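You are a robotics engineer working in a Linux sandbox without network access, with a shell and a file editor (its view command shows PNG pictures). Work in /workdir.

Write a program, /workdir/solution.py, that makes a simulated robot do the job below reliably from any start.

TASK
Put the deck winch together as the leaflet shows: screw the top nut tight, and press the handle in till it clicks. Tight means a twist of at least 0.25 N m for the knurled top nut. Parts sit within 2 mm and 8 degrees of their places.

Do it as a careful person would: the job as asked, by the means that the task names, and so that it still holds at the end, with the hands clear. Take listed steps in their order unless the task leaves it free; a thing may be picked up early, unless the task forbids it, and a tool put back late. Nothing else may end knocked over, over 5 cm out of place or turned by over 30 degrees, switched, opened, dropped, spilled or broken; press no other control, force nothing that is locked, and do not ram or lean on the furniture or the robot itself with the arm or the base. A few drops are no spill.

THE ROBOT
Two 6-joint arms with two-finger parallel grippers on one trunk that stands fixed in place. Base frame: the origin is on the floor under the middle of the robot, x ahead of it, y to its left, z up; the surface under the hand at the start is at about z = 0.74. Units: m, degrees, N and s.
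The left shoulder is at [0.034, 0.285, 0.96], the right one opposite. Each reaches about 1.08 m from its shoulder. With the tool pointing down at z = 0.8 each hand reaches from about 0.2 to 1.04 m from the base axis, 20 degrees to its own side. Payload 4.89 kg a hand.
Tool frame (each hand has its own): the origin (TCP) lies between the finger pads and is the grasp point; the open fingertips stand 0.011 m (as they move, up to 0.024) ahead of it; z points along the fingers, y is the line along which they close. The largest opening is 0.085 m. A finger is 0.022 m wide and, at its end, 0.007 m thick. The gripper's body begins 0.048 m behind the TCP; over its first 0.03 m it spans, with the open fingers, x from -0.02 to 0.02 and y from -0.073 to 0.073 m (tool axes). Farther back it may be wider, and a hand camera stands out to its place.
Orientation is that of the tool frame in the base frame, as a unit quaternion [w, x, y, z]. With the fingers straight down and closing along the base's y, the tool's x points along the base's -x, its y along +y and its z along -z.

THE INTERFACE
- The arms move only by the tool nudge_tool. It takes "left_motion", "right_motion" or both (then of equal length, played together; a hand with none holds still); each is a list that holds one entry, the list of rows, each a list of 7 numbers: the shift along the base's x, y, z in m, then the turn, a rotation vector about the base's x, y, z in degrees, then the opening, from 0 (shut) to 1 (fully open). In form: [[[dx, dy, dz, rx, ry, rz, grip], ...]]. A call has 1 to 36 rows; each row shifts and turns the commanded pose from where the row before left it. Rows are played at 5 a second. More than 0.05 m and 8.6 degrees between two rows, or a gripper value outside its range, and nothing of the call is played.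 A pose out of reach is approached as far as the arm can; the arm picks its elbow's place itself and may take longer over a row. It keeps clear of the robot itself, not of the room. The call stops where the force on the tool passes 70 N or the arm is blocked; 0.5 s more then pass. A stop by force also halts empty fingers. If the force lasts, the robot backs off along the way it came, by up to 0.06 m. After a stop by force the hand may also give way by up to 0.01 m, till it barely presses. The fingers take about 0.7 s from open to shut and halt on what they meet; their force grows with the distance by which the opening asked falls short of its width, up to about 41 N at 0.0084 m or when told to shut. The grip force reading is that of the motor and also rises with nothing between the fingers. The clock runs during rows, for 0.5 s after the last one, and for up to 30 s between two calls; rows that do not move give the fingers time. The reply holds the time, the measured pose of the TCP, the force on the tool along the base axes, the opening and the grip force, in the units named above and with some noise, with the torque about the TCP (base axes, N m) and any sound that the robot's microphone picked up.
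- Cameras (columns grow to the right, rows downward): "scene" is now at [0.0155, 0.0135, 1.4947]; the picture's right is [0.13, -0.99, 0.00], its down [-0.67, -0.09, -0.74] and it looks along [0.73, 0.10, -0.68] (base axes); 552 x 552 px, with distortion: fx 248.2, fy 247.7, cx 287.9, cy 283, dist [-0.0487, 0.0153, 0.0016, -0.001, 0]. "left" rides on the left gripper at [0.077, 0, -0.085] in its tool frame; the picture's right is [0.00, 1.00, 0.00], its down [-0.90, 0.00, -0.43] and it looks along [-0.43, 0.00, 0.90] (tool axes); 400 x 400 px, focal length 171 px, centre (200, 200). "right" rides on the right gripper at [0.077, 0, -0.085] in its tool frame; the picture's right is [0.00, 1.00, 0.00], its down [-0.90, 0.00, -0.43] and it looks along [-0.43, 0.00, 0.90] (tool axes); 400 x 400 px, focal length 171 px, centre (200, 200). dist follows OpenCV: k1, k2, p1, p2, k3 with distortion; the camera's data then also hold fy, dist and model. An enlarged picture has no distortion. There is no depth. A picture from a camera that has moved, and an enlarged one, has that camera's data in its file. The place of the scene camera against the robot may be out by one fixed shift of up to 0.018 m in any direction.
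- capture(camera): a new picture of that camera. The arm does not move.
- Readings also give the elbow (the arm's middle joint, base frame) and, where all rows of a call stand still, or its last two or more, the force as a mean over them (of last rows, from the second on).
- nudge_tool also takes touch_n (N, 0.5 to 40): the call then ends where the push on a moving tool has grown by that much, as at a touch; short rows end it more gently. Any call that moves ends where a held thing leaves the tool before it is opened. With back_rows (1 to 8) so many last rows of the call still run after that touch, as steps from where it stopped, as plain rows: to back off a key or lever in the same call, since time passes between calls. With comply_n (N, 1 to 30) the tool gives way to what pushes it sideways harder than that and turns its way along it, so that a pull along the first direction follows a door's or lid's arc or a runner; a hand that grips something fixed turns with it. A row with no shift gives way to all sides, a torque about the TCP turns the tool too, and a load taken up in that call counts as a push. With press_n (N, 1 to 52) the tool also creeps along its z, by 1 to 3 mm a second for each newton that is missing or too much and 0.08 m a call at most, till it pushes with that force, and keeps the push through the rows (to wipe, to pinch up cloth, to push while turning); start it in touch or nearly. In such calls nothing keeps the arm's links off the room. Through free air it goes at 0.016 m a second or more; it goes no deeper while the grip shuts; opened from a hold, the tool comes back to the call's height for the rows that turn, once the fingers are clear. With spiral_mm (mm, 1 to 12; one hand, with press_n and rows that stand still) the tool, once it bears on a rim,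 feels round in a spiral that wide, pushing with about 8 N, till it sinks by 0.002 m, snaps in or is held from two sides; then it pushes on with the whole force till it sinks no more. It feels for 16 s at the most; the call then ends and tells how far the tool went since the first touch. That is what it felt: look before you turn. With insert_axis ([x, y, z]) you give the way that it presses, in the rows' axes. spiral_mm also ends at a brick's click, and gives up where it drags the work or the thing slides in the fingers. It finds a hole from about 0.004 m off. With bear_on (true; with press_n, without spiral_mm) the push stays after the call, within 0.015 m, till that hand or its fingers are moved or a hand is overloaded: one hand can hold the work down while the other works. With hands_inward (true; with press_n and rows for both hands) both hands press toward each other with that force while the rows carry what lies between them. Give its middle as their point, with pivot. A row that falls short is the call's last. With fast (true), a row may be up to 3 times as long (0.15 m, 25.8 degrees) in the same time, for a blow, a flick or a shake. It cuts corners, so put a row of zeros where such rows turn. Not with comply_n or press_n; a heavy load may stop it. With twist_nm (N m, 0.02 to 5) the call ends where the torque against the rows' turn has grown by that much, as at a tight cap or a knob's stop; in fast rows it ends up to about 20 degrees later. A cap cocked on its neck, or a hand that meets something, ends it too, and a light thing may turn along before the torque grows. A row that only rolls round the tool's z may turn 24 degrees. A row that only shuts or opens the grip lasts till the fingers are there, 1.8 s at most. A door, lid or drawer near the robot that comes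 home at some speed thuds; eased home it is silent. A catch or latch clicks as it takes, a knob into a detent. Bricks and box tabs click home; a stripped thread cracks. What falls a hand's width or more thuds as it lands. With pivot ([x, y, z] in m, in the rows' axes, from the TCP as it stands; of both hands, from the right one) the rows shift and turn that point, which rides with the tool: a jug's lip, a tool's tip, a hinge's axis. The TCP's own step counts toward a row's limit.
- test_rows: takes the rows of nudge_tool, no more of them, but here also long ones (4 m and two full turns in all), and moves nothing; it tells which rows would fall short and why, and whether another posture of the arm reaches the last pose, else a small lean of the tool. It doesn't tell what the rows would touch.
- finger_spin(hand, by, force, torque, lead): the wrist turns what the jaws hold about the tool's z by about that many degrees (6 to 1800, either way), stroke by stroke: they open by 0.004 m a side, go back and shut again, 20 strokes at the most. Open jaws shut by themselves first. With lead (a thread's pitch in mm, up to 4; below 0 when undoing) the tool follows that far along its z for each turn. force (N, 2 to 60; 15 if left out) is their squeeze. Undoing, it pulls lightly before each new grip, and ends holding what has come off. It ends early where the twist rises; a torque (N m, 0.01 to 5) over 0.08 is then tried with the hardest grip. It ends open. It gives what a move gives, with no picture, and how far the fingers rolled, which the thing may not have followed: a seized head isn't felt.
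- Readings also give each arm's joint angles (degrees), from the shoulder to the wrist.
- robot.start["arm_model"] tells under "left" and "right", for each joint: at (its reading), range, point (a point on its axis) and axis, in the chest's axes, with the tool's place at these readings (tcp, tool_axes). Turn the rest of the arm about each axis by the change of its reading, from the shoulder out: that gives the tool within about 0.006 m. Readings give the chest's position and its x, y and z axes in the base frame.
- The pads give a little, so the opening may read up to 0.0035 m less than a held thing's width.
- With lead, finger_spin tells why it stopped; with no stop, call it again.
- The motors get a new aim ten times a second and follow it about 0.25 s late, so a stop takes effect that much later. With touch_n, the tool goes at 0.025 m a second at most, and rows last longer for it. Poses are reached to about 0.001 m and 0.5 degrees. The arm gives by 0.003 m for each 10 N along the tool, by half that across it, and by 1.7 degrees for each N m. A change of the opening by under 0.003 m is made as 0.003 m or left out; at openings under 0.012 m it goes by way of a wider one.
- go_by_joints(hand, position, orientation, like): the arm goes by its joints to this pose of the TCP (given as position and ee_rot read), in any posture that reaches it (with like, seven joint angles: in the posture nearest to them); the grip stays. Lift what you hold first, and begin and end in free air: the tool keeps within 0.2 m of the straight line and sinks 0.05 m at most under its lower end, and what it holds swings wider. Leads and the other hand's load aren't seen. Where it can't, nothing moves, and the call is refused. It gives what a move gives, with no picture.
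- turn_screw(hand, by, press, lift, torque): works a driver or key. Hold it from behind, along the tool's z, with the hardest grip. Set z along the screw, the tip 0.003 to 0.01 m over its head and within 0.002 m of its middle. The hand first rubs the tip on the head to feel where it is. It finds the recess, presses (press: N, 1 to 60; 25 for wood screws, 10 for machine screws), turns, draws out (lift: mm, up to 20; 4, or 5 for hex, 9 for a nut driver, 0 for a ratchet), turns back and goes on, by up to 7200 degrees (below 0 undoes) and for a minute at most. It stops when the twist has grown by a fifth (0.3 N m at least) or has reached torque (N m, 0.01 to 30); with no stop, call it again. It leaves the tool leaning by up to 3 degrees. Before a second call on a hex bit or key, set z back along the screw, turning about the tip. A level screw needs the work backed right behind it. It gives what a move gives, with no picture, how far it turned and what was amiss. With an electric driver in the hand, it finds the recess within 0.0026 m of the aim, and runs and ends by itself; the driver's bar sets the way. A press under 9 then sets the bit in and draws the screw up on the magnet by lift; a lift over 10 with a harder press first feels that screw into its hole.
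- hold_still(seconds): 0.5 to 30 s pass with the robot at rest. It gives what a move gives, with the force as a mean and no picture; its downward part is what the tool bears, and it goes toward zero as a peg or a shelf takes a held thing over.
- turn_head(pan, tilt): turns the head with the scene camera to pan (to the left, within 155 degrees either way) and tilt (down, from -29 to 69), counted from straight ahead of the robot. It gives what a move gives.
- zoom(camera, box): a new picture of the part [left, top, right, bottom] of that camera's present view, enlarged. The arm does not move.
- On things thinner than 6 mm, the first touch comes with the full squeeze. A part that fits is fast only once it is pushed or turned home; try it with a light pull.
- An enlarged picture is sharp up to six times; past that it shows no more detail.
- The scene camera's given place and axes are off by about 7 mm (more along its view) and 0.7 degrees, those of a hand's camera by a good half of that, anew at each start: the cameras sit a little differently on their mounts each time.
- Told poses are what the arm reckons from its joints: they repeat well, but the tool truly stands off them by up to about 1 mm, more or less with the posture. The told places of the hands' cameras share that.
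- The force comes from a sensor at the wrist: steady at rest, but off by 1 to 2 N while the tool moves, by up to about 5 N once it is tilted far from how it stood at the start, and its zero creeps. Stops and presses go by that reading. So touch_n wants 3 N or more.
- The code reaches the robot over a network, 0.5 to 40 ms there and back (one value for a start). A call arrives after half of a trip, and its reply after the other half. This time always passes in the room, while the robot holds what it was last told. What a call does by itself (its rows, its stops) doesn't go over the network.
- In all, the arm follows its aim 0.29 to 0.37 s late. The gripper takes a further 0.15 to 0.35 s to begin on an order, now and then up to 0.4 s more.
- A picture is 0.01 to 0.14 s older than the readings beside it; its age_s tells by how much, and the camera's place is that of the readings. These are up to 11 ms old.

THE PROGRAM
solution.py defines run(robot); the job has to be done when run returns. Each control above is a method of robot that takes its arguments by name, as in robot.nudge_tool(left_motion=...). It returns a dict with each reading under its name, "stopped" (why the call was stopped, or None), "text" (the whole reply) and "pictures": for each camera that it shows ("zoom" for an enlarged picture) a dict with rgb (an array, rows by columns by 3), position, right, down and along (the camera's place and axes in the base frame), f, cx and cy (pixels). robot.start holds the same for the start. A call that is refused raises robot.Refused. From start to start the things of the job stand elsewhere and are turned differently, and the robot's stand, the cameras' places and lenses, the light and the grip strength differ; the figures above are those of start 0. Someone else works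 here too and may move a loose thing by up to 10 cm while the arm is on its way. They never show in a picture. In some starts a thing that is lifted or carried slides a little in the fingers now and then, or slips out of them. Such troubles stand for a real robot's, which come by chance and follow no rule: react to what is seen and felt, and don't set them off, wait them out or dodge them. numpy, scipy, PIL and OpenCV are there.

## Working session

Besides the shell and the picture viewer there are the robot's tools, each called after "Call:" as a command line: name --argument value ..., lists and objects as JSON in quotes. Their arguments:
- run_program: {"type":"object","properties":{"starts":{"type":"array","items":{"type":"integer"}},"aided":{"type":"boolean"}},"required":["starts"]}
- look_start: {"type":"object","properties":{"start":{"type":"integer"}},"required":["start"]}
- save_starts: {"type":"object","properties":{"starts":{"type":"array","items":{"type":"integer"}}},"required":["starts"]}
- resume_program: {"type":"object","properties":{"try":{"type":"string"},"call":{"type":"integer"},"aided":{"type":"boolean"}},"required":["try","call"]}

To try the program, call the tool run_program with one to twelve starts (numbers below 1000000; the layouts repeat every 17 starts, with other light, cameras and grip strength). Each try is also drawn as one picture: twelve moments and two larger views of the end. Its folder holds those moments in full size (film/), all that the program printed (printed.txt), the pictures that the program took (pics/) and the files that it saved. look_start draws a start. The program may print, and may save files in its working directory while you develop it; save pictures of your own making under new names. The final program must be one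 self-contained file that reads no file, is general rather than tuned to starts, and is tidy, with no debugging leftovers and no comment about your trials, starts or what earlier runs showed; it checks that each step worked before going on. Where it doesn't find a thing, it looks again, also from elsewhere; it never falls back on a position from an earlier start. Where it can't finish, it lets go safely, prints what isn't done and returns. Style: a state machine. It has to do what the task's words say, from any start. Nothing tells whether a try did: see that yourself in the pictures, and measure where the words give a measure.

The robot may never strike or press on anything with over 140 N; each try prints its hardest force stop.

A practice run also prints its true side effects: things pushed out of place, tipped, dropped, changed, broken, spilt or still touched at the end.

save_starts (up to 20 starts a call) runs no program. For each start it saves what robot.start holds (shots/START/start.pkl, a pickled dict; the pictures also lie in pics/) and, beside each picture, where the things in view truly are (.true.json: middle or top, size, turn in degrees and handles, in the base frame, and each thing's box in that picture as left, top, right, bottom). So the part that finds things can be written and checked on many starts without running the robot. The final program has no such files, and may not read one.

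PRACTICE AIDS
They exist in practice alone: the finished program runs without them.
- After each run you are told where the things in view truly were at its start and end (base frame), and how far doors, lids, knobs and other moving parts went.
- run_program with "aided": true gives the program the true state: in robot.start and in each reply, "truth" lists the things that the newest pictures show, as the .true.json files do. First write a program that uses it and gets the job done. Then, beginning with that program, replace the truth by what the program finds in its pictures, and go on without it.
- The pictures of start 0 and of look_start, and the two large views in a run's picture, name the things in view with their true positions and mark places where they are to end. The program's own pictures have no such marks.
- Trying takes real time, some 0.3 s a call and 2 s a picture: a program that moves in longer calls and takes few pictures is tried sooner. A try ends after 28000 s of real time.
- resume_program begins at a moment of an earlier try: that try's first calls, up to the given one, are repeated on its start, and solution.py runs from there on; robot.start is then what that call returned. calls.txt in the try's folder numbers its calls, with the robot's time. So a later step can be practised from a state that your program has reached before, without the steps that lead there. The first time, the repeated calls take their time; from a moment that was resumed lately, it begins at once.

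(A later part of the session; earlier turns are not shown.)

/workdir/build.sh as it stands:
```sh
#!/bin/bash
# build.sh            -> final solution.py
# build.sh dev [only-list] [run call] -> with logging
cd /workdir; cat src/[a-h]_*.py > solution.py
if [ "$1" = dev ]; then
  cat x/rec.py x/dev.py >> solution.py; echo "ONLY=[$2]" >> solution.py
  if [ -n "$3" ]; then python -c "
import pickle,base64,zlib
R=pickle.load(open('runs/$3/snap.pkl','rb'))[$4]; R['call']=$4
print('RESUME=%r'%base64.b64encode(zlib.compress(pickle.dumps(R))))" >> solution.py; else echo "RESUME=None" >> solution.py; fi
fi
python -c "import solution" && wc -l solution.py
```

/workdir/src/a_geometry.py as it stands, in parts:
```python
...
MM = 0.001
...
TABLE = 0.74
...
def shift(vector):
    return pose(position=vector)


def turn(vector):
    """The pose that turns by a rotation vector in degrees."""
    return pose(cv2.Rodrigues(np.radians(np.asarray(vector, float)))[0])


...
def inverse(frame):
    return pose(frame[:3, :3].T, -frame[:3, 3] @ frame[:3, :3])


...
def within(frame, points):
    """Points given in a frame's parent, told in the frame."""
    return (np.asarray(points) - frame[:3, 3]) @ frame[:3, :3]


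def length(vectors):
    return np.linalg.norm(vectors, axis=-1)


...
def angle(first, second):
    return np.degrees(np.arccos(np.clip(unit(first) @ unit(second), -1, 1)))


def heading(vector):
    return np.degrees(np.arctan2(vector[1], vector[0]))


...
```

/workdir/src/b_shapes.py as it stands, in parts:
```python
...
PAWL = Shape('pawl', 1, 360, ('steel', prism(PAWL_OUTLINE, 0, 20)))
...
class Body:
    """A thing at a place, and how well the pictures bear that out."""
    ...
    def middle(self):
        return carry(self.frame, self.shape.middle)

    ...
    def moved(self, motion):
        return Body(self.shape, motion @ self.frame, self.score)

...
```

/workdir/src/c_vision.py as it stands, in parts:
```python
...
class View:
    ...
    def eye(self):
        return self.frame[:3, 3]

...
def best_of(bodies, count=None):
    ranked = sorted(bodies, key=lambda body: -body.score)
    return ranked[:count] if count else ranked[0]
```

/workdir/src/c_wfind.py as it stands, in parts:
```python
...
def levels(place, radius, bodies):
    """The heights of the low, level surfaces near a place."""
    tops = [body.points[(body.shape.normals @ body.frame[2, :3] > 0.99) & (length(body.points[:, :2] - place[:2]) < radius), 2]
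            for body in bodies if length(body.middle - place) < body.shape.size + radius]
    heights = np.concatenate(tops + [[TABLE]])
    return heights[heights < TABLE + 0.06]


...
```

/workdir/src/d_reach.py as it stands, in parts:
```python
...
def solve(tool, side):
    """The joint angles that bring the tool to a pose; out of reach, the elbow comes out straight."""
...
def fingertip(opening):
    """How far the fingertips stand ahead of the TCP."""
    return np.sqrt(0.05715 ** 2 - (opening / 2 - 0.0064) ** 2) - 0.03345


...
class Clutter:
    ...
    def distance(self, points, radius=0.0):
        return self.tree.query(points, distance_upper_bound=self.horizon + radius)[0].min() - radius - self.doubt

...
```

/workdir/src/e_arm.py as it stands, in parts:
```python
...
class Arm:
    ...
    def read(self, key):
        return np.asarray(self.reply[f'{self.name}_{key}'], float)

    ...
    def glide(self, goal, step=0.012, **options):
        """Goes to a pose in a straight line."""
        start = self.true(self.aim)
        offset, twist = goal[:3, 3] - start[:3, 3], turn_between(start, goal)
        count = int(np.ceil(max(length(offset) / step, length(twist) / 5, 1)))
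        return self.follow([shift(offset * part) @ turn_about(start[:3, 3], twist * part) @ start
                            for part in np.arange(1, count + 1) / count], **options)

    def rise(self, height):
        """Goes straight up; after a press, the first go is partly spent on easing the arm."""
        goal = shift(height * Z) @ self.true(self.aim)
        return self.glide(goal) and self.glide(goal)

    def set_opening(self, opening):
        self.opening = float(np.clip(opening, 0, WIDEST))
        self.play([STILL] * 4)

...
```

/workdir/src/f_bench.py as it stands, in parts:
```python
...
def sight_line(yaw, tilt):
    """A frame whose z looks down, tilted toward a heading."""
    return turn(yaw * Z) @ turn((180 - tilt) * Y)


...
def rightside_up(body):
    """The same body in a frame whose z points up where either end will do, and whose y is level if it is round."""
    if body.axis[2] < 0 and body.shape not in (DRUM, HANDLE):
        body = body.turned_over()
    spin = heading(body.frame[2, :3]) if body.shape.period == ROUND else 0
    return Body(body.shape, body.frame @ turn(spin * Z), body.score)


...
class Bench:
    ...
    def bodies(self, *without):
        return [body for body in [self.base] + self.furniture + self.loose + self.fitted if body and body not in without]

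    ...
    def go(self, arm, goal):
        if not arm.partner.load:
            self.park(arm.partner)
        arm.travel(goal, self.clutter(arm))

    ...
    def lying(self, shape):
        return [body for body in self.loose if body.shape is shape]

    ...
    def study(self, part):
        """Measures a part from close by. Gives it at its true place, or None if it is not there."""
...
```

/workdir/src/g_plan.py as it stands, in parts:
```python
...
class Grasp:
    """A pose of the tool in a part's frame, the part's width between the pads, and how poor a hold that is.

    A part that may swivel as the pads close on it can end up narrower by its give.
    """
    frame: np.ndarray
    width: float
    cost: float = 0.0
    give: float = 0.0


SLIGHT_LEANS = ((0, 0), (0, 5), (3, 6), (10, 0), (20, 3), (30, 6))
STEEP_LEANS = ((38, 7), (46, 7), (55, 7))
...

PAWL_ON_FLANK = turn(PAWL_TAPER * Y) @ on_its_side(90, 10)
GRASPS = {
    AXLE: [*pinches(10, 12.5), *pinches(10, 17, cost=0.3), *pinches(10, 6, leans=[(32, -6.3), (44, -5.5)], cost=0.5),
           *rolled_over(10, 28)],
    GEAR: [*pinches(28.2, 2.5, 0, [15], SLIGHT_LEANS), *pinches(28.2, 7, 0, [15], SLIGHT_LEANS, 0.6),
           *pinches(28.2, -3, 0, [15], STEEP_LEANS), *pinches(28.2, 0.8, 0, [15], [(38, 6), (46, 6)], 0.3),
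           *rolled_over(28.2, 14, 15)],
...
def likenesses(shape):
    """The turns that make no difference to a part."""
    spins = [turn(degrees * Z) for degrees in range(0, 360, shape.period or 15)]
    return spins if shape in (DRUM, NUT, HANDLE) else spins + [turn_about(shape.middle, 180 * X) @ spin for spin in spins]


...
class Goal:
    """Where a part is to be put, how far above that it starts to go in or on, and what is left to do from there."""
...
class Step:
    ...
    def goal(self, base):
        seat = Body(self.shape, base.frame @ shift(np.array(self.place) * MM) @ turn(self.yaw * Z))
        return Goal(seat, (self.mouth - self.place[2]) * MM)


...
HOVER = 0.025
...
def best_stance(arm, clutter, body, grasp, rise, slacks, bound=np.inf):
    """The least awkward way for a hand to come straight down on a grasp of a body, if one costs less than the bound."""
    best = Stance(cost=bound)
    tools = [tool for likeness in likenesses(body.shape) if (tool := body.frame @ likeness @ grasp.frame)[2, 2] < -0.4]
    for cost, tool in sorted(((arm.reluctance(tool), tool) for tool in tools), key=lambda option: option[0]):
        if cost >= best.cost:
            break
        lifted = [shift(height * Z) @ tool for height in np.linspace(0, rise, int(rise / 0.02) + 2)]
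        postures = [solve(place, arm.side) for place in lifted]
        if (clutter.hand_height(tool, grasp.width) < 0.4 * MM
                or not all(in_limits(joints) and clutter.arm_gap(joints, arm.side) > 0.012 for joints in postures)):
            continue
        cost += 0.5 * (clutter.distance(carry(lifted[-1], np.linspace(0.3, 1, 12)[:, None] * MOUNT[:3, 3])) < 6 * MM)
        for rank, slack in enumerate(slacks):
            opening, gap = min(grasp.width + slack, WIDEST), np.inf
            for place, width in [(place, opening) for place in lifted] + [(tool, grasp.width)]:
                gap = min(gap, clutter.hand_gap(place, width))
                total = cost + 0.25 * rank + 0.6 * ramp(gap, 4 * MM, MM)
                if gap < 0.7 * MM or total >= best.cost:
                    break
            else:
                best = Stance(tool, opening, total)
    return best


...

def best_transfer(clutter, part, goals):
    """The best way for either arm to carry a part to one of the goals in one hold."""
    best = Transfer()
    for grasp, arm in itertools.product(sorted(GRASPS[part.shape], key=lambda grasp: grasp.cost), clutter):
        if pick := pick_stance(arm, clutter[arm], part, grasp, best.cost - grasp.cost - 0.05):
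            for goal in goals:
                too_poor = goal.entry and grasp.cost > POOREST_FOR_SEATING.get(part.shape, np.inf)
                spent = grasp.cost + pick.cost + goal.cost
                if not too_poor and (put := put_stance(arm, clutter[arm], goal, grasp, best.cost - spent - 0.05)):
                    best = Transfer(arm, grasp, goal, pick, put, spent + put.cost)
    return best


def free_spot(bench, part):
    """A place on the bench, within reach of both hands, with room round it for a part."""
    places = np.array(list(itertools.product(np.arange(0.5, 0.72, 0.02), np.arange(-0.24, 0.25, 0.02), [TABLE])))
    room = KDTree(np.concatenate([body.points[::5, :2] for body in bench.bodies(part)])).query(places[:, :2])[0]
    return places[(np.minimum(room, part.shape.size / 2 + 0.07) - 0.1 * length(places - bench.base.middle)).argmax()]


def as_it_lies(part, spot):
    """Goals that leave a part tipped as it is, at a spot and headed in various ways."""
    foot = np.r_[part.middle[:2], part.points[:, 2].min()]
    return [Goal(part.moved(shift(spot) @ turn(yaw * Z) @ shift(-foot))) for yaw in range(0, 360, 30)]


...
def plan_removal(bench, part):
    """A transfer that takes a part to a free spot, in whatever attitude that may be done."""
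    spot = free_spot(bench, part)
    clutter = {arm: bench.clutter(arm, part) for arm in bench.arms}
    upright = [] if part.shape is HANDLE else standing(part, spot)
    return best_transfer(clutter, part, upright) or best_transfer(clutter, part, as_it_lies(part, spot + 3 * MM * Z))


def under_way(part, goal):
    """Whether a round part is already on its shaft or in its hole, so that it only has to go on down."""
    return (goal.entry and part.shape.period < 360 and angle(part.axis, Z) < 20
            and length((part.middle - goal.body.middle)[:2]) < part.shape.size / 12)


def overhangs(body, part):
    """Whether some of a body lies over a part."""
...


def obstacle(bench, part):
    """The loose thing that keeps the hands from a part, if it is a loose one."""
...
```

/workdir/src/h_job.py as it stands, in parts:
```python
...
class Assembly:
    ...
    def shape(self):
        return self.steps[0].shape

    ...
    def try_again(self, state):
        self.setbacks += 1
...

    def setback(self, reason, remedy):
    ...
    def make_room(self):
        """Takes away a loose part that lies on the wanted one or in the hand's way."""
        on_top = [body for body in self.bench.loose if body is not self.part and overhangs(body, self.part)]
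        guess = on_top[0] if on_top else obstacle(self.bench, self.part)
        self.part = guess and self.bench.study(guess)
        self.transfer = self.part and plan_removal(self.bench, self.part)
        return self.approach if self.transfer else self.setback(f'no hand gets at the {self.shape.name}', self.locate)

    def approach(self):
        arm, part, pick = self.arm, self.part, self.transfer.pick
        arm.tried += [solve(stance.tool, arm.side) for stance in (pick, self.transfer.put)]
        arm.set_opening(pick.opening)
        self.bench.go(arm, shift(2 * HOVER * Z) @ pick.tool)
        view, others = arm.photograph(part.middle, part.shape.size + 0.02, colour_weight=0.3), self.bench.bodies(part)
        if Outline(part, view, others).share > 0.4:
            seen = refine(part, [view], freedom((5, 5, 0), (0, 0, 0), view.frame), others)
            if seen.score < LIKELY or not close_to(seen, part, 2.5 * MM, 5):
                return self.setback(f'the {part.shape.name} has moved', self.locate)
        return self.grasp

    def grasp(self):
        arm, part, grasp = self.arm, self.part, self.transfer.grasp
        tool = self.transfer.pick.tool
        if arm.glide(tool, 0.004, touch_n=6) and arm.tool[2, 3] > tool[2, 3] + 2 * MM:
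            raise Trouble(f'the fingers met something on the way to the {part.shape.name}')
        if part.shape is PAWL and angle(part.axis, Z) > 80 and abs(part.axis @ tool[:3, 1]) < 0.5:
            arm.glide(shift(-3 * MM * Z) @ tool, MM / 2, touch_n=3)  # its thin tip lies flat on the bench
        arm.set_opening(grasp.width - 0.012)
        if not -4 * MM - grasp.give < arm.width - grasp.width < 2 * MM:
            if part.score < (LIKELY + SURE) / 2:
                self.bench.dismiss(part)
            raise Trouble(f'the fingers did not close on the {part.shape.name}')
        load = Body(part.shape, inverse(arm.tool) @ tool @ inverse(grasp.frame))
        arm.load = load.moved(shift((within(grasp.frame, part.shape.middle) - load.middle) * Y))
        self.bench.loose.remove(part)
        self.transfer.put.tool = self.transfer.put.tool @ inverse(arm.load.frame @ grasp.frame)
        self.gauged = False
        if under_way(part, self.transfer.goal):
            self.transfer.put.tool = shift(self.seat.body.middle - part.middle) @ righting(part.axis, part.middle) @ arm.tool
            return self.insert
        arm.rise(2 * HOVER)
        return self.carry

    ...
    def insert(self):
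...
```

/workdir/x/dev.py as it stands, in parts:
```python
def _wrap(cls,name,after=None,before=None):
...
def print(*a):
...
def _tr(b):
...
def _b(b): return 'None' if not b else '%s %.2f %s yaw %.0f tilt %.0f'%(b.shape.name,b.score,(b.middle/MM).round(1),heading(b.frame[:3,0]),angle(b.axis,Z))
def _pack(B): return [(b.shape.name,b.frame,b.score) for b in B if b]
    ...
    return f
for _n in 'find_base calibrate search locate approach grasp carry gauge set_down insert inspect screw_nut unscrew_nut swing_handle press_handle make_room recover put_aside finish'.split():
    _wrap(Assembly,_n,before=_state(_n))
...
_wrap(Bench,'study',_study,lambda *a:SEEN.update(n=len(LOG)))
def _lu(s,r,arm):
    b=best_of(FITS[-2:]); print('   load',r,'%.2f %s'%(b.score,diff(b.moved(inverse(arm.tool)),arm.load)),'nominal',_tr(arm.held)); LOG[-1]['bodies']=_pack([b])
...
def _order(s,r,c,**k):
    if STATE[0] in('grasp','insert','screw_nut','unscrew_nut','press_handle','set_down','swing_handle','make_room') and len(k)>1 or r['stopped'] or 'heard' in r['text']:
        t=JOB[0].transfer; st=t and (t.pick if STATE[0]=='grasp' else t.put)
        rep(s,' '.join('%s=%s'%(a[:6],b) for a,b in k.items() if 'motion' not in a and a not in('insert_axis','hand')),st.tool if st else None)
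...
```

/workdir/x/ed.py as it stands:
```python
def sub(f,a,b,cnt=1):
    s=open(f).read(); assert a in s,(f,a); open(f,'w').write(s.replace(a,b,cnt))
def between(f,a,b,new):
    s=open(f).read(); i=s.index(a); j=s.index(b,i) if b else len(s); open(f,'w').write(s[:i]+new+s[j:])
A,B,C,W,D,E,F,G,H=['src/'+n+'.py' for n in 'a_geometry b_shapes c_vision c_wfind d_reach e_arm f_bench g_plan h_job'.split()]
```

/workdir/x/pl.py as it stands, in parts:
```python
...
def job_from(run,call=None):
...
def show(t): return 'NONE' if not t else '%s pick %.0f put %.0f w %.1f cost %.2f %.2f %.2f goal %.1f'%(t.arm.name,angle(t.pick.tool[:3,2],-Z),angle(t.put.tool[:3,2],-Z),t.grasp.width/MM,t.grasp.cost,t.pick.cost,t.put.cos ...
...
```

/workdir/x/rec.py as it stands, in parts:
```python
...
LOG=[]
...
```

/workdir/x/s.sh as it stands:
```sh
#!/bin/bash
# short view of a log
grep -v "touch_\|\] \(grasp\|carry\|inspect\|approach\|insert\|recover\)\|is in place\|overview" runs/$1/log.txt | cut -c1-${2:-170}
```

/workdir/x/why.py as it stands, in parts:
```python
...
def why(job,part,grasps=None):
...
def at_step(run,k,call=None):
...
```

```bash
cd /workdir && python - <<'E'
exec(open('x/ed.py').read())
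sub(G,'''    A part that may swivel as the pads close on it can end up narrower by its give.
    """
    frame: np.ndarray
    width: float
    cost: float = 0.0
    give: float = 0.0
''','''    A part that may swivel as the pads close on it can end up narrower by its give.
    A makeshift grasp is made for the part just as it lies, and is not tried at the part's likenesses.
    """
    frame: np.ndarray
    width: float
    cost: float = 0.0
    give: float = 0.0
    makeshift: bool = False
''')
sub(G,'''PAWL_ON_FLANK = ''','''def makeshifts(part):
    """Rough grasps from all sides, for a part that lies where no proper one can be had."""
    reach = part.shape.size / 8
    for yaw, lean, sway, aside, depth in itertools.product(range(0, 360, 15), range(-40, 41, 20), (-15, 0, 15),
                                                           (-8, 0, 8), (reach / 3, reach)):
        tips = shift(part.middle) @ sight_line(yaw, lean) @ turn(sway * X) @ shift([aside * MM, 0, depth])
        points = within(tips, part.points)
        points = points[(abs(points[:, 0]) < 11 * MM) & (points[:, 2] < 0)]
        near, far = (points[abs(points[:, 1] - end) < 0.3 * MM].mean(0) for end in np.percentile(points[:, 1], [0, 100]))
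        width, skew = far[1] - near[1], angle(far - near, Y)
        if skew < 30 and width < 0.07:
            frame = inverse(part.frame) @ tips @ shift([0, near[1] + width / 2, -fingertip(width)])
            yield Grasp(frame, width, skew / 15 + abs(lean) / 60 + abs(aside) / 30 + 1 - depth / reach, 4 * MM, True)


PAWL_ON_FLANK = ''')
sub(G,'''    tools = [tool for likeness in likenesses(body.shape) if (tool := body.frame @ likeness @ grasp.frame)[2, 2] < -0.4]
''','''    turns = [np.eye(4)] if grasp.makeshift else likenesses(body.shape)
    tools = [tool for likeness in turns if (tool := body.frame @ likeness @ grasp.frame)[2, 2] < -0.4]
''')
sub(G,'''def best_transfer(clutter, part, goals):''','''def best_transfer(clutter, part, goals, grasps=None):''')
sub(G,"sorted(GRASPS[part.shape], key=lambda grasp: grasp.cost), clutter)","sorted(grasps or GRASPS[part.shape], key=lambda grasp: grasp.cost), clutter)")
sub(G,'''def under_way(part, goal):''','''def plan_rescue(bench, part):
    """A transfer that takes a part out of a tight place by whatever hold there is."""
    clutter = {arm: bench.clutter(arm, part) for arm in bench.arms}
    return best_transfer(clutter, part, as_it_lies(part, free_spot(bench, part) + 3 * MM * Z), makeshifts(part))


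def under_way(part, goal):''')
sub(H,'''        """Takes away a loose part that lies on the wanted one or in the hand's way."""
        on_top = [body for body in self.bench.loose if body is not self.part and overhangs(body, self.part)]
        guess = on_top[0] if on_top else obstacle(self.bench, self.part)
        self.part = guess and self.bench.study(guess)
        self.transfer = self.part and plan_removal(self.bench, self.part)
''','''        """Takes away a loose part that lies on the wanted one or in the hand's way, or else the wanted one itself."""
        on_top = [body for body in self.bench.loose if body is not self.part and overhangs(body, self.part)]
        if guess := on_top[0] if on_top else obstacle(self.bench, self.part):
            self.part = self.bench.study(guess)
            self.transfer = self.part and plan_removal(self.bench, self.part)
        else:
            self.transfer = plan_rescue(self.bench, self.part)
''')
E
cat > x/mc2.py <<'E'
# dropped parts on and round the base: python x/mc2.py seed n steps...
exec(open('/workdir/x/pl.py').read()); exec(open('/workdir/x/why.py').read())
RUNS=['015_start%d'%s for s in (5,8,12,13,15,16)]+['014_start%d'%s for s in (0,3,7,10,11)]
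def case(seed,k,lying):
    rng=np.random.default_rng([seed,k]); run=RUNS[rng.integers(len(RUNS))]
    job=at_step(run,k); b=job.bench; p=b.lying(job.shape)[0]; b.loose.remove(p); s=p.shape
    T=KDTree(np.concatenate([x.points for x in b.bodies()]))
    for _ in range(500):
        xy=b.base.frame[:2,3]+rng.uniform(-.075,.075,2)
        att=turn(rng.uniform(0,360)*Z)
        if lying: att=att@(PAWL_ON_FLANK if s is PAWL else turn(90*X)@turn(15*Z))
        q=Body(s,att); q=q.moved(shift(np.r_[xy,0]-np.r_[q.middle[:2],q.points[:,2].min()]))
        lv=levels(np.r_[xy,TABLE],.003,b.bodies()).max(); q=rightside_up(q.moved(shift(lv*Z)))
        up=q.points[q.points[:,2]>lv+.003]
        inside=any((length(x.points[:,:2]-xy)<.003).any() and x.points[length(x.points[:,:2]-xy)<.003,2].max()>lv+.002 for x in b.bodies())
        if T.query(up)[0].min()>.0017 and not inside: b.loose.insert(0,q); return run,job,q,lv
for a in sys.argv[3:]:
    k=int(a.rstrip('L')); bad=worse=0; n=int(sys.argv[2])
    for seed in range(int(sys.argv[1]),int(sys.argv[1])+n):
        run,job,q,lv=case(seed,k,a[-1]=='L')
        if not plan_removal(job.bench,q):
            bad+=1; t0=time.time(); t=plan_rescue(job.bench,q); worse+=not t
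            print('  ',a,seed,run[4:],'bx %.2f'%job.bench.base.frame[0,3],((q.middle-job.bench.base.frame[:3,3])/MM).round(),'axis %.0f'%heading(q.axis),show(t),'%.0fs'%(time.time()-t0),flush=True)
    print(a,q.shape.name,'bad',bad,'unrescued',worse,'of',n,flush=True)
E
cat > /tmp/t.py <<'E'
exec(open('/workdir/x/pl.py').read()); exec(open('/workdir/x/why.py').read())
job=job_from('018_start27',343); p=job.bench.lying(PAWL)[0]; t0=time.time(); print(len(list(makeshifts(p)))); print(show(plan_rescue(job.bench,p)),time.time()-t0)
E
python /tmp/t.py; (timeout 550 python x/mc2.py 0 30 5L 1L > /tmp/a.txt &  timeout 550 python x/mc2.py 0 20 5 3 3L 8L > /tmp/b.txt; wait); cat /tmp/a.txt /tmp/b.txt | cut -c1-200
```

```text
2030
right pick 0 put 0 w 17.0 cost 2.25 0.85 0.03 goal 0.0 24.168705224990845
   5L 8 start8 bx 0.69 [28. 31. 28.] axis -15 right pick 0 put 0 w 25.5 cost 1.68 0.59 0.01 goal 0.0 18s
   5L 9 start10 bx 0.79 [-26. -21.  28.] axis -46 NONE 35s
   5L 17 start16 bx 0.69 [-32. -20.  28.] axis 2 NONE 36s
   5L 24 start10 bx 0.79 [28. 27. 28.] axis -129 NONE 25s
5L pawl bad 4 unrescued 3 of 30
   1L 6 start5 bx 0.84 [ 20. -29.  29.] axis 127 NONE 10s
   1L 25 start15 bx 0.69 [-29. -16.  29.] axis -179 NONE 16s
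1L gear axle bad 2 unrescued 2 of 30
5 pawl bad 0 unrescued 0 of 20
3 gear bad 0 unrescued 0 of 20
3L gear bad 0 unrescued 0 of 20
8L bearing spacer bad 0 unrescued 0 of 20
```

```bash
cd /workdir && cp src/g_plan.py keep/g_makeshift.py && python - <<'E'
exec(open('x/ed.py').read())
sub(G,'''    A makeshift grasp is made for the part just as it lies, and is not tried at the part's likenesses.
''','''    A grasp of no width is a touch with the shut fingertips on the part, just as it lies.
''')
sub(G,"    makeshift: bool = False\n","")
between(G,"def makeshifts(part):","PAWL_ON_FLANK = ",'''def touches(part):
    """Ways to set the shut fingertips on top of a part."""
    top = part.points[part.points[:, 2] > part.points[:, 2].max() - MM].mean(0)
    return [Grasp(inverse(part.frame) @ shift(top + MM * Z) @ sight_line(yaw, lean) @ shift([x * MM, y * MM, -fingertip(0)]),
                  0, abs(lean) / 30 + abs(x) / 20 + abs(y) / 12)
            for yaw, y in itertools.product(range(0, 360, 15), (-4, 0, 4))
            for lean, x in ((0, 0), (0, -7), (0, 7), (15, -7), (-15, 7), (30, -8), (-30, 8))]


''')
sub(G,"turns = [np.eye(4)] if grasp.makeshift else likenesses(body.shape)","turns = likenesses(body.shape) if grasp.width else [np.eye(4)]")
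between(G,"def plan_rescue(bench, part):","def under_way",'''def plan_drag(bench, part):
    """A transfer in which the fingertips draw a part out of a tight place, the way that is most open."""
    clutter = {arm: bench.clutter(arm, part) for arm in bench.arms}
    upper_half = part.points[part.points[:, 2] > part.middle[2]]
    way = max((0.035 * turn(yaw * Z)[:3, 0] for yaw in range(0, 360, 15)), key=lambda way: sum(
        np.log(clutter[bench.arms[0]].distance(upper_half + share * way)) for share in np.linspace(0.1, 1, 10)))
    return best_transfer(clutter, part, [Goal(part.moved(shift(way)))], touches(part))


''')
sub(H,'''            self.transfer = self.part and plan_removal(self.bench, self.part)
        else:
            self.transfer = plan_rescue(self.bench, self.part)
        return self.approach if self.transfer else self.setback(f'no hand gets at the {self.shape.name}', self.locate)
''','''        self.transfer = self.part and (guess and plan_removal(self.bench, self.part) or plan_drag(self.bench, self.part))
        if not self.transfer:
            return self.setback(f'no hand gets at the {self.shape.name}', self.locate)
        return self.approach if self.transfer.grasp.width else self.drag

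    def drag(self):
        """Draws a part that cannot be grasped into the open, under a light push of the shut fingertips."""
        arm, start, end = self.arm, self.transfer.pick.tool, self.transfer.put.tool
        arm.tried.append(solve(start, arm.side))
        arm.set_opening(0)
        self.bench.go(arm, shift(2 * HOVER * Z) @ start)
        arm.glide(shift(3 * MM * Z) @ start, 0.004, touch_n=3) or arm.glide(shift(-4 * MM * Z) @ start, MM, touch_n=3)
        arm.glide(end @ inverse(start) @ arm.tool, 0.003, press_n=4)
        arm.rise(2 * HOVER)
        self.bench.loose[self.bench.loose.index(self.part)] = self.transfer.goal.body
        return self.try_again(self.locate)
''')
E
sed -i 's/plan_rescue/plan_drag/' x/mc2.py /tmp/t.py; sed -i 's/print(len(list(makeshifts(p))));//' /tmp/t.py; sed -n '/def make_room/,/def drag/p' src/h_job.py; python /tmp/t.py;  (timeout 550 python x/mc2.py 0 30 5L > /tmp/a.txt &  timeout 550 python x/mc2.py 0 40 1L > /tmp/b.txt; wait); cat /tmp/a.txt /tmp/b.txt | cut -c1-200; ./build.sh dev "" 018_start27 343; grep -n "^34[0-5]" runs/018_start27/calls.txt | cut -c1-150
```

```text
    def make_room(self):
        """Takes away a loose part that lies on the wanted one or in the hand's way, or else the wanted one itself."""
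        on_top = [body for body in self.bench.loose if body is not self.part and overhangs(body, self.part)]
        if guess := on_top[0] if on_top else obstacle(self.bench, self.part):
            self.part = self.bench.study(guess)
        self.transfer = self.part and (guess and plan_removal(self.bench, self.part) or plan_drag(self.bench, self.part))
        if not self.transfer:
            return self.setback(f'no hand gets at the {self.shape.name}', self.locate)
        return self.approach if self.transfer.grasp.width else self.drag

    def drag(self):
right pick 0 put 0 w 0.0 cost 0.35 0.30 0.03 goal 0.0 2.3043410778045654
   5L 8 start8 bx 0.69 [28. 31. 28.] axis -15 right pick 0 put 0 w 0.0 cost 0.35 0.28 0.03 goal 0.0 2s
   5L 9 start10 bx 0.79 [-26. -21.  28.] axis -46 right pick 0 put 0 w 0.0 cost 0.68 0.04 0.00 goal 0.0 3s
   5L 17 start16 bx 0.69 [-32. -20.  28.] axis 2 right pick 0 put 0 w 0.0 cost 0.00 0.42 0.01 goal 0.0 1s
   5L 24 start10 bx 0.79 [28. 27. 28.] axis -129 right pick 0 put 0 w 0.0 cost 0.35 0.04 0.13 goal 0.0 2s
5L pawl bad 4 unrescued 0 of 30
   1L 6 start5 bx 0.84 [ 20. -29.  29.] axis 127 right pick 30 put 30 w 0.0 cost 1.73 1.32 0.23 goal 0.0 4s
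   1L 25 start15 bx 0.69 [-29. -16.  29.] axis -179 right pick 0 put 0 w 0.0 cost 0.00 0.64 0.04 goal 0.0 2s
1L gear axle bad 2 unrescued 0 of 40
2041 solution.py
340:340 938.5 s nudge_tool
341:341 938.5 s zoom
342:342 944.0 s nudge_tool
343:343 944.0 s zoom
344:344 963.5 s nudge_tool
345:345 963.5 s zoom
```

```bash
cd /workdir && sed -i "s/press_handle make_room recover/press_handle make_room drag recover/; s/'swing_handle','make_room')/'swing_handle','drag')/" x/dev.py && python - <<'E'
exec(open('x/ed.py').read())
sub('x/dev.py',"def _lu(s,r,arm):","""def _trc(s,r,seat):
    b=best_of(FITS[-4:]); print('   trace',_b(b),_tr(b))
    for l in LOG[-2:]: l['bodies']=_pack([b]); l['tag']='trace'
_wrap(Bench,'trace',_trc)
def _lu(s,r,arm):""")
E
./build.sh dev "4" 018_start27 343
```

```text
2045 solution.py
```

Call:
resume_program --try "018_start27" --call 343 --aided true

```text
start 27: the program ran to its end; ended at 1505 s after 78 calls; force stops 0; side effects: none; picture: runs/019_start27/film.png
truly, at the start (base frame, m): gear axle middle [0.679, 0.006, 0.754], turned -124.0 degrees; winch gear middle [0.556, 0.154, 0.747], turned -17.0 degrees; winch pawl middle [0.972, 0.072, 0.75], turned 110.0 degrees; roller bearing middle [0.787, -0.173, 0.751], turned -152.0 degrees; gear axle middle [0.936, -0.061, 0.754], turned 122.0 degrees; winch gear middle [0.693, 0.409, 0.747], turned 114.0 degrees; roller bearing middle [0.933, -0.137, 0.751], turned 13.0 degrees; thrust washer middle [0.851, 0.241, 0.763], turned -98.0 degrees; bearing spacer middle [0.691, -0.109, 0.746], turned 104.0 degrees; winch drum middle [0.571, -0.309, 0.784], turned 92.0 degrees; top ring middle [0.835, 0.151, 0.765], turned -98.0 degrees; knurled top nut middle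 [0.721, -0.101, 0.76], turned -128.0 degrees; winch handle middle [0.62, -0.127, 0.755], turned 73.0 degrees; winch parts board middle [0.796, 0.197, 0.753], turned -98.0 degrees
truly, at the end (base frame, m): gear axle middle [0.79, -0.082, 0.778], turned -81.0 degrees; winch gear middle [0.79, -0.081, 0.781], turned 21.0 degrees; winch pawl middle [0.631, 0.097, 0.749], turned -149.0 degrees; roller bearing middle [0.787, -0.173, 0.751], turned -152.0 degrees; gear axle middle [0.79, -0.018, 0.778], turned 33.0 degrees; winch gear middle [0.79, -0.018, 0.781], turned 21.0 degrees; winch pawl middle [0.817, -0.053, 0.775], turned -106.0 degrees; roller bearing middle [0.933, -0.137, 0.751], turned 13.0 degrees; thrust washer middle [0.851, 0.241, 0.763], turned -98.0 degrees; bearing spacer middle [0.691, -0.109, 0.746], turned 104.0 degrees; winch drum middle [0.571, -0.309, 0.784], turned 92.0 degrees; top ring middle [0.835, 0.151, 0.765], turned -98.0 degrees; knurled top nut middle [0.721, -0.101, 0.76], turned -128.0 degrees; winch handle middle [0.62, -0.127, 0.755], turned 73.0 degrees
truly, parts that move: anchor down button slides from 0 (shut) to 3 (open) mm: -0 at the start, -0 to -0 on the way, -0 at the end
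left 1
```

```bash
cd /workdir; cat runs/019_start27/log.txt | cut -c1-220 | head -30
```

```text
[343 t944 r688 c2] locate pawl
   study pawl 0.85 [816.9 -53.7 775.6] yaw -102 tilt 90 err [-0.1  0.3  0.6] tt 90
[347 t955 r712 c17] make_room pawl
[347 t955 r715 c21] drag pawl
   351 touch_=3 [-17.29 -30.36   2.77   0.04  -0.05   0.31] F [-0.7 -0.3  0.5] M [ 0.04 -0.09  0.  ] w 0.0 33.3 
   352 touch_=3 [-17.29 -30.16  -0.03  -0.08  -0.05   0.31] F [-0.3  0.1  1.6] M [-0.01 -0.02  0.01] w 0.0 30.9 ['stopped in row 6 (right hand): TOUCH']
   353 press_=4 [  0.43  -0.27 -11.91  -0.08  -0.05   0.31] F [ 0.1 -0.5  1.4] M [0.05 0.03 0.01] w 0.0 32.8 
   353 SHORT [ 18.  66.  38. 104.  90.  18.] [  0.22  -0.43 -11.88  -0.     0.    -0.  ] F [ 0.1 -0.5  1.4] M [0.05 0.03 0.01] w 0.0 32.8 
[354 t999 r749 c21] locate pawl
   study pawl 0.65 [817.1 -53.9 775.6] yaw -104 tilt 90 err [0.1 0.1 0.6] tt 90
[358 t1010 r785 c48] make_room pawl
[358 t1010 r788 c51] drag pawl
   361 touch_=3 [-34.06   8.71   3.57   0.15   0.18  -0.03] F [-0.4  0.1  0.7] M [-0.02 -0.05  0.01] w 0.0 32.9 
   362 touch_=3 [-33.66   8.81   0.07   0.15   0.18  -0.03] F [-0.1 -0.4  1.6] M [0.06 0.02 0.01] w 0.0 30.9 ['stopped in row 8 (right hand): TOUCH']
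   363 press_=4 [  0.14  -1.   -10.41   0.15   0.17  -0.03] F [-0.9 -0.3  1.3] M [ 0.03 -0.12  0.01] w 0.0 33.1 
   363 SHORT [ 15.  66.  39. 104.  90.  15.] [ -0.    -0.75 -10.48   0.    -0.    -0.  ] F [-0.9 -0.3  1.3] M [ 0.03 -0.12  0.01] w 0.0 33.1 
[364 t1055 r820 c51] locate pawl
   study pawl 0.96 [817.3 -52.9 775.5] yaw -106 tilt 77 err [0.3 0.1 0.5] tt 78
[368 t1065 r844 c66] make_room pawl
Setback: no hand gets at the pawl.
[368 t1065 r853 c75] locate pawl
   study pawl 0.87 [817.6 -52.7 775.3] yaw -106 tilt 78 err [0.6 0.3 0.3] tt 78
[372 t1098 r890 c90] make_room pawl
Setback: no hand gets at the pawl.
[372 t1098 r899 c99] locate pawl
   study pawl 0.87 [817.7 -52.9 775.1] yaw -106 tilt 78 err [0.7 0.1 0.1] tt 78
[376 t1130 r937 c113] make_room pawl
Setback: no hand gets at the pawl.
[376 t1130 r946 c122] locate pawl
   study pawl 0.89 [817.7 -53.  775.2] yaw -106 tilt 78 err [ 0.7 -0.   0.2] tt 78
```

```bash
cd /workdir; cp keep/g_makeshift.py src/g_plan.py && python - <<'E'
exec(open('x/ed.py').read())
between(H,"        self.transfer = self.part and (guess and plan_removal","    def approach(self):",'''        self.transfer = self.part and (guess and plan_removal(self.bench, self.part) or plan_rescue(self.bench, self.part))
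        return self.approach if self.transfer else self.setback(f'no hand gets at the {self.shape.name}', self.locate)

''')
sub(G,'''(-8, 0, 8), (reach / 3, reach)):''','''(-10, -6, 0, 6, 10), (0, reach)):''')
sub(G,"if skew < 30 and width < 0.07:","if skew < 55 and width < 0.07:")
E
sed -i 's/plan_drag/plan_rescue/' x/mc2.py /tmp/t.py; cat >> /tmp/t.py <<'E'
job=job_from('019_start27',368); p=job.bench.lying(PAWL)[0]; t0=time.time(); print(show(plan_rescue(job.bench,p)),time.time()-t0)
E
python /tmp/t.py;  (timeout 450 python x/mc2.py 8 17 5L > /tmp/a.txt &  timeout 450 python x/mc2.py 0 30 1L > /tmp/b.txt; wait); cat /tmp/a.txt /tmp/b.txt | cut -c1-200
```

```text
right pick 0 put 0 w 20.3 cost 2.53 0.18 0.03 goal 0.0 32.805421590805054
right pick 0 put 0 w 16.5 cost 1.51 0.43 0.00 goal 0.0 12.560584783554077
   5L 8 start8 bx 0.69 [28. 31. 28.] axis -15 right pick 0 put 0 w 23.4 cost 1.90 0.19 0.01 goal 0.0 24s
   5L 9 start10 bx 0.79 [-26. -21.  28.] axis -46 NONE 61s
   5L 17 start16 bx 0.69 [-32. -20.  28.] axis 2 NONE 60s
   5L 24 start10 bx 0.79 [28. 27. 28.] axis -129 right pick 0 put 0 w 18.4 cost 2.56 0.62 0.05 goal 0.0 38s
5L pawl bad 4 unrescued 2 of 17
   1L 6 start5 bx 0.84 [ 20. -29.  29.] axis 127 left pick 0 put 0 w 14.9 cost 3.58 1.37 0.03 goal 0.0 31s
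   1L 25 start15 bx 0.69 [-29. -16.  29.] axis -179 left pick 0 put 0 w 24.8 cost 2.04 1.27 0.01 goal 0.0 28s
1L gear axle bad 2 unrescued 0 of 30
```

```bash
cd /workdir && ./build.sh dev "4" 018_start27 343 && echo "LIMIT=1500" >> solution.py
```

```text
2035 solution.py
```

Call:
resume_program --try "018_start27" --call 343 --aided true

```text
start 27: the program ran to its end; ended at 1455 s after 153 calls; force stops 0; side effects: none; picture: runs/020_start27/film.png
truly, at the start (base frame, m): gear axle middle [0.679, 0.006, 0.754], turned -124.0 degrees; winch gear middle [0.556, 0.154, 0.747], turned -17.0 degrees; winch pawl middle [0.972, 0.072, 0.75], turned 110.0 degrees; roller bearing middle [0.787, -0.173, 0.751], turned -152.0 degrees; gear axle middle [0.936, -0.061, 0.754], turned 122.0 degrees; winch gear middle [0.693, 0.409, 0.747], turned 114.0 degrees; roller bearing middle [0.933, -0.137, 0.751], turned 13.0 degrees; thrust washer middle [0.851, 0.241, 0.763], turned -98.0 degrees; bearing spacer middle [0.691, -0.109, 0.746], turned 104.0 degrees; winch drum middle [0.571, -0.309, 0.784], turned 92.0 degrees; top ring middle [0.835, 0.151, 0.765], turned -98.0 degrees; knurled top nut middle [0.721, -0.101, 0.76], turned -128.0 degrees; winch handle middle [0.62, -0.127, 0.755], turned 73.0 degrees; winch parts board middle [0.796, 0.197, 0.753], turned -98.0 degrees
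truly, at the end (base frame, m): winch gear middle [0.79, -0.081, 0.781], turned 21.0 degrees; winch pawl middle [0.631, 0.097, 0.749], turned -149.0 degrees; roller bearing middle [0.787, -0.173, 0.751], turned -152.0 degrees; gear axle middle [0.79, -0.018, 0.778], turned 33.0 degrees; winch gear middle [0.79, -0.018, 0.781], turned 21.0 degrees; winch pawl middle [0.823, -0.054, 0.774], turned -90.0 degrees; roller bearing middle [0.933, -0.137, 0.751], turned 13.0 degrees; thrust washer middle [0.851, 0.241, 0.763], turned -98.0 degrees; bearing spacer middle [0.691, -0.109, 0.746], turned 104.0 degrees; winch drum middle [0.571, -0.309, 0.784], turned 92.0 degrees; top ring middle [0.835, 0.151, 0.765], turned -98.0 degrees; knurled top nut middle [0.721, -0.101, 0.76], turned -128.0 degrees; winch handle middle [0.62, -0.127, 0.755], turned 73.0 degrees
truly, parts that move: anchor down button slides from 0 (shut) to 3 (open) mm: -0 at the start, -0 to -0 on the way, -0 at the end
left 0
```

```bash
cd /workdir; x/s.sh 020_start27 180 | head -70; ./build.sh dev "10" 018_start22 668 && echo "LIMIT=3600" >> solution.py
```

```text
[343 t944 r0 c1] locate pawl
   study pawl 0.85 [816.9 -53.8 775.6] yaw -102 tilt 90 err [-0.1  0.2  0.6] tt 90
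[347 t955 r25 c17] make_room pawl
   plan right pick lean 0 put lean 0 w 20.2 cost 2.45 0.17 0.03 goal 0.0 
Setback: the fingers did not close on the pawl.
[355 t1010 r99 c47] search pawl
   trace pawl 0.07 [821.4 -53.1 777.6] yaw -96 tilt 5 err [ 190.4 -150.1   28.6] tt 90
   study None err [  26.4   44.3 -146.4] tt 128
   study None err [ 33.6 -58.4 -68.5] tt 81
   study None err [ 51.2 116.3  -4.8] tt 90
   DROP 464 stopped in row 12 (right hand): the held [0.4611, 0.4739, 1.1286] [0.6952, 0.0818, 0.8721] 0.0243 0.0087
   464  [  65.51   18.91  102.6    13.64   18.35 -103.77] F [1.3 1.8 1.8] M [-0.33  0.17  0.05] w 8.7 0.1 ['heard: thud', 'stopped in row 12 (right hand): the held thing left the t
Setback: the right arm was stopped on its way: stopped in row 12 (right hand): the held thing left the tool; the commanded pose is now the measured one.
[464 t1357 r561 c148] search pawl
   trace pawl 0.06 [823.7 -54.3 771.1] yaw -82 tilt 15 err [102.7   2.7   7.1] tt 0
   known parts board 0.81 [795.2 196.6 753. ] yaw -98 tilt 0 
   known leaflet 0.86 [991.4 311.1 872.5] yaw 90 tilt 0 
   known leaflet 0.90 [1043.3 -392.7  872.5] yaw -85 tilt 0 
   known handle rest 0.95 [ 874.3 -359.5  754. ] yaw -90 tilt 0 
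   known pawl 0.85 [816.9 -53.8 775.6] yaw -102 tilt 90 
   known drum 0.79 [ 570.8 -308.3  784. ] yaw 2 tilt 0 
   known handle 0.94 [ 619.3 -126.2  754. ] yaw 73 tilt 93 
   known bearing spacer 0.85 [ 691.1 -108.5  746. ] yaw 4 tilt 0 
   known top nut 0.98 [ 721.  -100.7  760. ] yaw -4 tilt 0 
   known top ring 1.04 [834.8 150.1 765. ] yaw -4 tilt 0 
   known roller bearing 0.92 [ 932.8 -136.3  751. ] yaw 8 tilt 0 
   known roller bearing 0.88 [ 787.  -172.7  751. ] yaw 7 tilt 0 
   known thrust washer 1.09 [850.9 241.  768.5] yaw 4 tilt 0 
   known pawl 1.08 [721.4 -56.9 764. ] yaw 91 tilt 0 err [0.4 0.1 0. ] tt 0
[473 t1389 r590 c153] locate pawl
   study None err [95.9  3.2 11.6] tt 0
Setback: the pawl is not where it was seen.
[475 t1393 r594 c153] search pawl
[475 t1393 r594 c153] locate pawl
   study pawl 0.98 [721.1 -56.8 764. ] yaw 91 tilt 0 err [0.1 0.2 0. ] tt 0
   plan right pick lean 10 put lean 10 w 17.6 cost 0.17 0.58 0.70 goal 0.0 
   load True 0.85 [ 0.02  0.73  0.01  1.7  -0.67  0.34] nominal err [ 0.2 -0.2  0.1] tt 0
   sits True 0.81 [ 0.    0.    0.69  3.93  2.79 -3.46] err [-0.2 -0.1  0. ] tt 0
[495 t1447 r646 c158] finish 
The winch is together, its nut is tight and its handle has clicked in.
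2035 solution.py
```

Call:
resume_program --try "018_start22" --call 668 --aided true

```text
start 22: the program ran to its end; ended at 2059 s after 38 calls; force stops 0; side effects: none; picture: runs/021_start22/film.png
truly, at the start (base frame, m): gear axle middle [0.656, 0.058, 0.754], turned -93.0 degrees; winch gear middle [0.836, 0.522, 0.747], turned -167.0 degrees; winch pawl middle [0.726, 0.027, 0.75], turned -169.0 degrees; roller bearing middle [0.846, -0.132, 0.751], turned 140.0 degrees; winch gear middle [0.81, 0.444, 0.747], turned 158.0 degrees; winch pawl middle [0.782, -0.298, 0.75], turned 140.0 degrees; roller bearing middle [0.789, -0.056, 0.751], turned 8.0 degrees; thrust washer middle [0.885, 0.328, 0.763], turned -84.0 degrees; bearing spacer middle [0.992, 0.053, 0.746], turned 174.0 degrees; winch drum middle [0.687, -0.214, 0.784], turned 95.0 degrees; top ring middle [0.892, 0.236, 0.765], turned -84.0 degrees; knurled top nut middle [0.687, 0.232, 0.746], turned 69.0 degrees; winch handle middle [0.878, -0.369, 0.756], turned 97.0 degrees
truly, at the end (base frame, m): winch gear middle [0.84, 0.082, 0.781], turned 47.0 degrees; roller bearing middle [0.84, 0.05, 0.84], turned 162.0 degrees; winch gear middle [0.84, 0.018, 0.781], turned 99.0 degrees; winch pawl middle [0.807, 0.054, 0.774], turned 90.0 degrees; roller bearing middle [0.84, 0.05, 0.806], turned 59.0 degrees; thrust washer middle [0.84, 0.05, 0.792], turned -129.0 degrees; bearing spacer middle [0.84, 0.05, 0.823], turned 179.0 degrees; winch drum middle [0.84, 0.05, 0.809], turned -149.0 degrees; top ring middle [0.883, 0.243, 0.767], turned -87.0 degrees; knurled top nut middle [0.689, 0.248, 0.746], turned 57.0 degrees; winch handle middle [0.878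, -0.369, 0.756], turned 97.0 degrees; anchor down button middle [0.58, -0.696, 0.778], slid to -0.0 (shut 0.0, open 0.003)
truly, parts that move: anchor down button slides from 0 (shut) to 3 (open) mm: -0 at the start, -0 to -0 on the way, -0 at the end
left 0
```

```bash
cd /workdir; cat runs/021_start22/log.txt | cut -c1-190 | head -50; cat > /tmp/t.py <<'E'
exec(open('/workdir/x/pl.py').read())
for run in '018_start22','021_start22':
  L=pickle.load(open(f'runs/{run}/log.pkl','rb')); last={}
  for l in L:
    for t in l['truth'] or []:
        if t['name'] in('top ring','knurled top nut','winch parts board'):
            c=np.array(t['centre'])
            if length(c-last.get(t['name'],0))>.002: print(run,l['tag'],t['name'],c)
            last[t['name']]=c
E
python /tmp/t.py
```

```text
[668 t1953 r1627 c2] locate drum
   study drum 0.83 [679.3 148.7 784.5] yaw -27 tilt 111 err [ 0.3 -0.3  0.5] tt 112
[672 t1958 r1633 c3] approach drum
   plan right pick lean 57 put lean 62 w 58.2 cost 1.27 0.43 0.57 goal 1.0 drum 0.00 [600.  60. 784.] yaw 0 tilt 0
[676 t1974 r1647 c3] grasp drum
   677 touch_=6 [ 0.56 -0.47  0.62 -0.04 -0.3   0.06] F [ 0.9 -0.9  0.5] M [0.05 0.14 0.02] w 73.9 0.0 
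[679 t1982 r1654 c3] carry drum
[680 t1989 r1662 c4] set_down drum
   681 touch_=4 [ 0.09 -0.28  6.49 -0.22 -0.27  0.04] F [ 1.4 -2.  -3. ] M [ 0.07  0.07 -0.2 ] w 57.7 42.8 
   682 touch_=4 [-0.01 -0.38  3.19 -0.22 -0.27  0.04] F [ 1.3 -2.5 -3.4] M [ 0.13  0.11 -0.25] w 57.7 43.0 ['stopped in row 6 (right hand): TOUCH']
[684 t1996 r1668 c4] locate drum
   study drum 0.81 [597.7  59.1 784. ] yaw 55 tilt 0 err [0.7 0.1 0. ] tt 0
[690 t2014 r1683 c5] approach drum
   plan left pick lean 0 put lean 0 w 60.0 cost 0.00 0.00 0.00 goal 0.0 
[693 t2020 r1688 c5] grasp drum
   694 touch_=6 [-0.16 -0.61 -0.15 -0.09  0.28  0.  ] F [-0.6 -1.8  0.9] M [ 0.18 -0.1   0.02] w 76.0 0.1 
[696 t2027 r1695 c5] carry drum
   load True 0.87 [ 0.12 -0.11  0.07 -0.23 -0.    0.03] nominal err [0.6 0.3 0.1] tt 0
[698 t2032 r1703 c6] insert drum
   699 touch_=4 [  0.51  -0.21 111.36   0.16   0.44  -0.13] F [-0.5 -1.3 -2.7] M [ 0.12 -0.07  0.02] w 58.0 41.2 
   700 touch_=4 [  0.51  -0.21 105.86   0.16   0.44  -0.13] F [-0.8 -1.3 -2.7] M [ 0.12 -0.13  0.02] w 58.0 41.5 
   701 touch_=4 [-0.36 -0.19  7.06  0.16  0.44 -0.13] F [-0.3 -2.2 -3. ] M [ 0.25 -0.04  0.01] w 58.0 41.3 
   702 touch_=4 [ 0.13 -0.19 -0.34  0.16  0.44 -0.13] F [-1.1 -1.3 -1.3] M [ 0.12 -0.14  0.01] w 58.0 40.7 ['stopped in row 11 (left hand): TOUCH']
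[704 t2052 r1733 c6] inspect drum
   sits True 0.90 [ 0.   -0.   -0.06  0.06  0.05  2.24] err [0.2 0.1 0. ] tt 0
The drum is in place.
[705 t2052 r1734 c6] finish 
The winch is together, its nut is tight and its handle has clicked in.
018_start22 calibrate#7 top ring [0.892 0.236 0.765]
018_start22 calibrate#7 knurled top nut [0.687 0.232 0.746]
018_start22 calibrate#7 winch parts board [0.843 0.271 0.753]
018_start22 search#179 top ring [0.883 0.243 0.767]
018_start22 search#657 knurled top nut [0.689 0.248 0.746]
021_start22 locate#670 top ring [0.883 0.243 0.767]
021_start22 locate#670 knurled top nut [0.689 0.248 0.746]
021_start22 locate#670 winch parts board [0.843 0.271 0.753]
```

```bash
cd /workdir && python - <<'E'
exec(open('x/ed.py').read())
sub(H,'''        arm.set_opening(grasp.width - 0.012)
        if not -4 * MM - grasp.give < arm.width - grasp.width < 2 * MM:
''','''        arm.set_opening(grasp.width - grasp.give - 0.012)
        if not -4 * MM - grasp.give < arm.width - grasp.width < 2 * MM or arm.width < 3 * MM:
            arm.set_opening(self.transfer.pick.opening)
''')
sub(G,'''    reach = part.shape.size / 8
''','''    reach, thinnest = part.shape.size / 8, min(part.shape.high - part.shape.low)
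''')
sub(G,'''            yield Grasp(frame, width, skew / 15 + abs(lean) / 60 + abs(aside) / 30 + 1 - depth / reach, 4 * MM, True)
''','''            cost = skew / 15 + abs(lean) / 60 + abs(aside) / 30 + 1 - depth / reach
            yield Grasp(frame, width, cost, max(width - thinnest, 0), makeshift=True)
''')
E
./build.sh dev "6" 018_start20 261
```

```text
2037 solution.py
```

Call:
resume_program --try "018_start20" --call 261 --aided true

```text
start 20: the program ran to its end; ended at 773 s after 21 calls; force stops 0; side effects: none; picture: runs/022_start20/film.png
truly, at the start (base frame, m): gear axle middle [0.624, -0.043, 0.754], turned 134.0 degrees; winch gear middle [0.599, 0.459, 0.747], turned -155.0 degrees; roller bearing middle [0.562, -0.01, 0.751], turned -163.0 degrees; winch gear middle [0.759, 0.462, 0.747], turned 59.0 degrees; winch pawl middle [0.633, -0.082, 0.75], turned -55.0 degrees; roller bearing middle [0.816, -0.051, 0.751], turned -161.0 degrees; thrust washer middle [0.778, 0.328, 0.763], turned -95.0 degrees; bearing spacer middle [0.968, 0.018, 0.746], turned 105.0 degrees; winch drum middle [0.615, -0.214, 0.784], turned -101.0 degrees; top ring middle [0.768, 0.237, 0.765], turned -95.0 degrees; knurled top nut middle [0.568, 0.16, 0.746], turned 179.0 degrees; winch handle middle [0.76, -0.249, 0.789], turned -94.0 degrees; winch parts board middle [0.726, 0.28, 0.753], turned -95.0 degrees; handle rest middle [0.774, -0.275, 0.754], turned -74.0 degrees
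truly, at the end (base frame, m): gear axle middle [0.74, 0.018, 0.778], turned -170.0 degrees; winch gear middle [0.74, 0.081, 0.781], turned 111.0 degrees; winch pawl middle [0.707, 0.054, 0.774], turned 90.0 degrees; roller bearing middle [0.562, -0.01, 0.751], turned -163.0 degrees; gear axle middle [0.74, 0.082, 0.778], turned -67.0 degrees; winch gear middle [0.74, 0.017, 0.781], turned 21.0 degrees; winch pawl middle [0.773, 0.045, 0.774], turned -90.0 degrees; roller bearing middle [0.816, -0.051, 0.751], turned -161.0 degrees; thrust washer middle [0.74, 0.05, 0.792], turned -141.0 degrees; bearing spacer middle [0.968, 0.018, 0.746], turned 105.0 degrees; winch drum middle [0.615, -0.214, 0.784], turned -101.0 degrees; top ring middle [0.768, 0.237, 0.765], turned -95.0 degrees; knurled top nut middle [0.568, 0.16, 0.746], turned 179.0 degrees; winch handle middle [0.76, -0.249, 0.789], turned -94.0 degrees; anchor down button middle [0.48, -0.696, 0.778], slid to -0.0 (shut 0.0, open 0.003)
truly, parts that move: anchor down button slides from 0 (shut) to 3 (open) mm: -0 at the start, -0 to -0 on the way, -0 at the end
left 0
```

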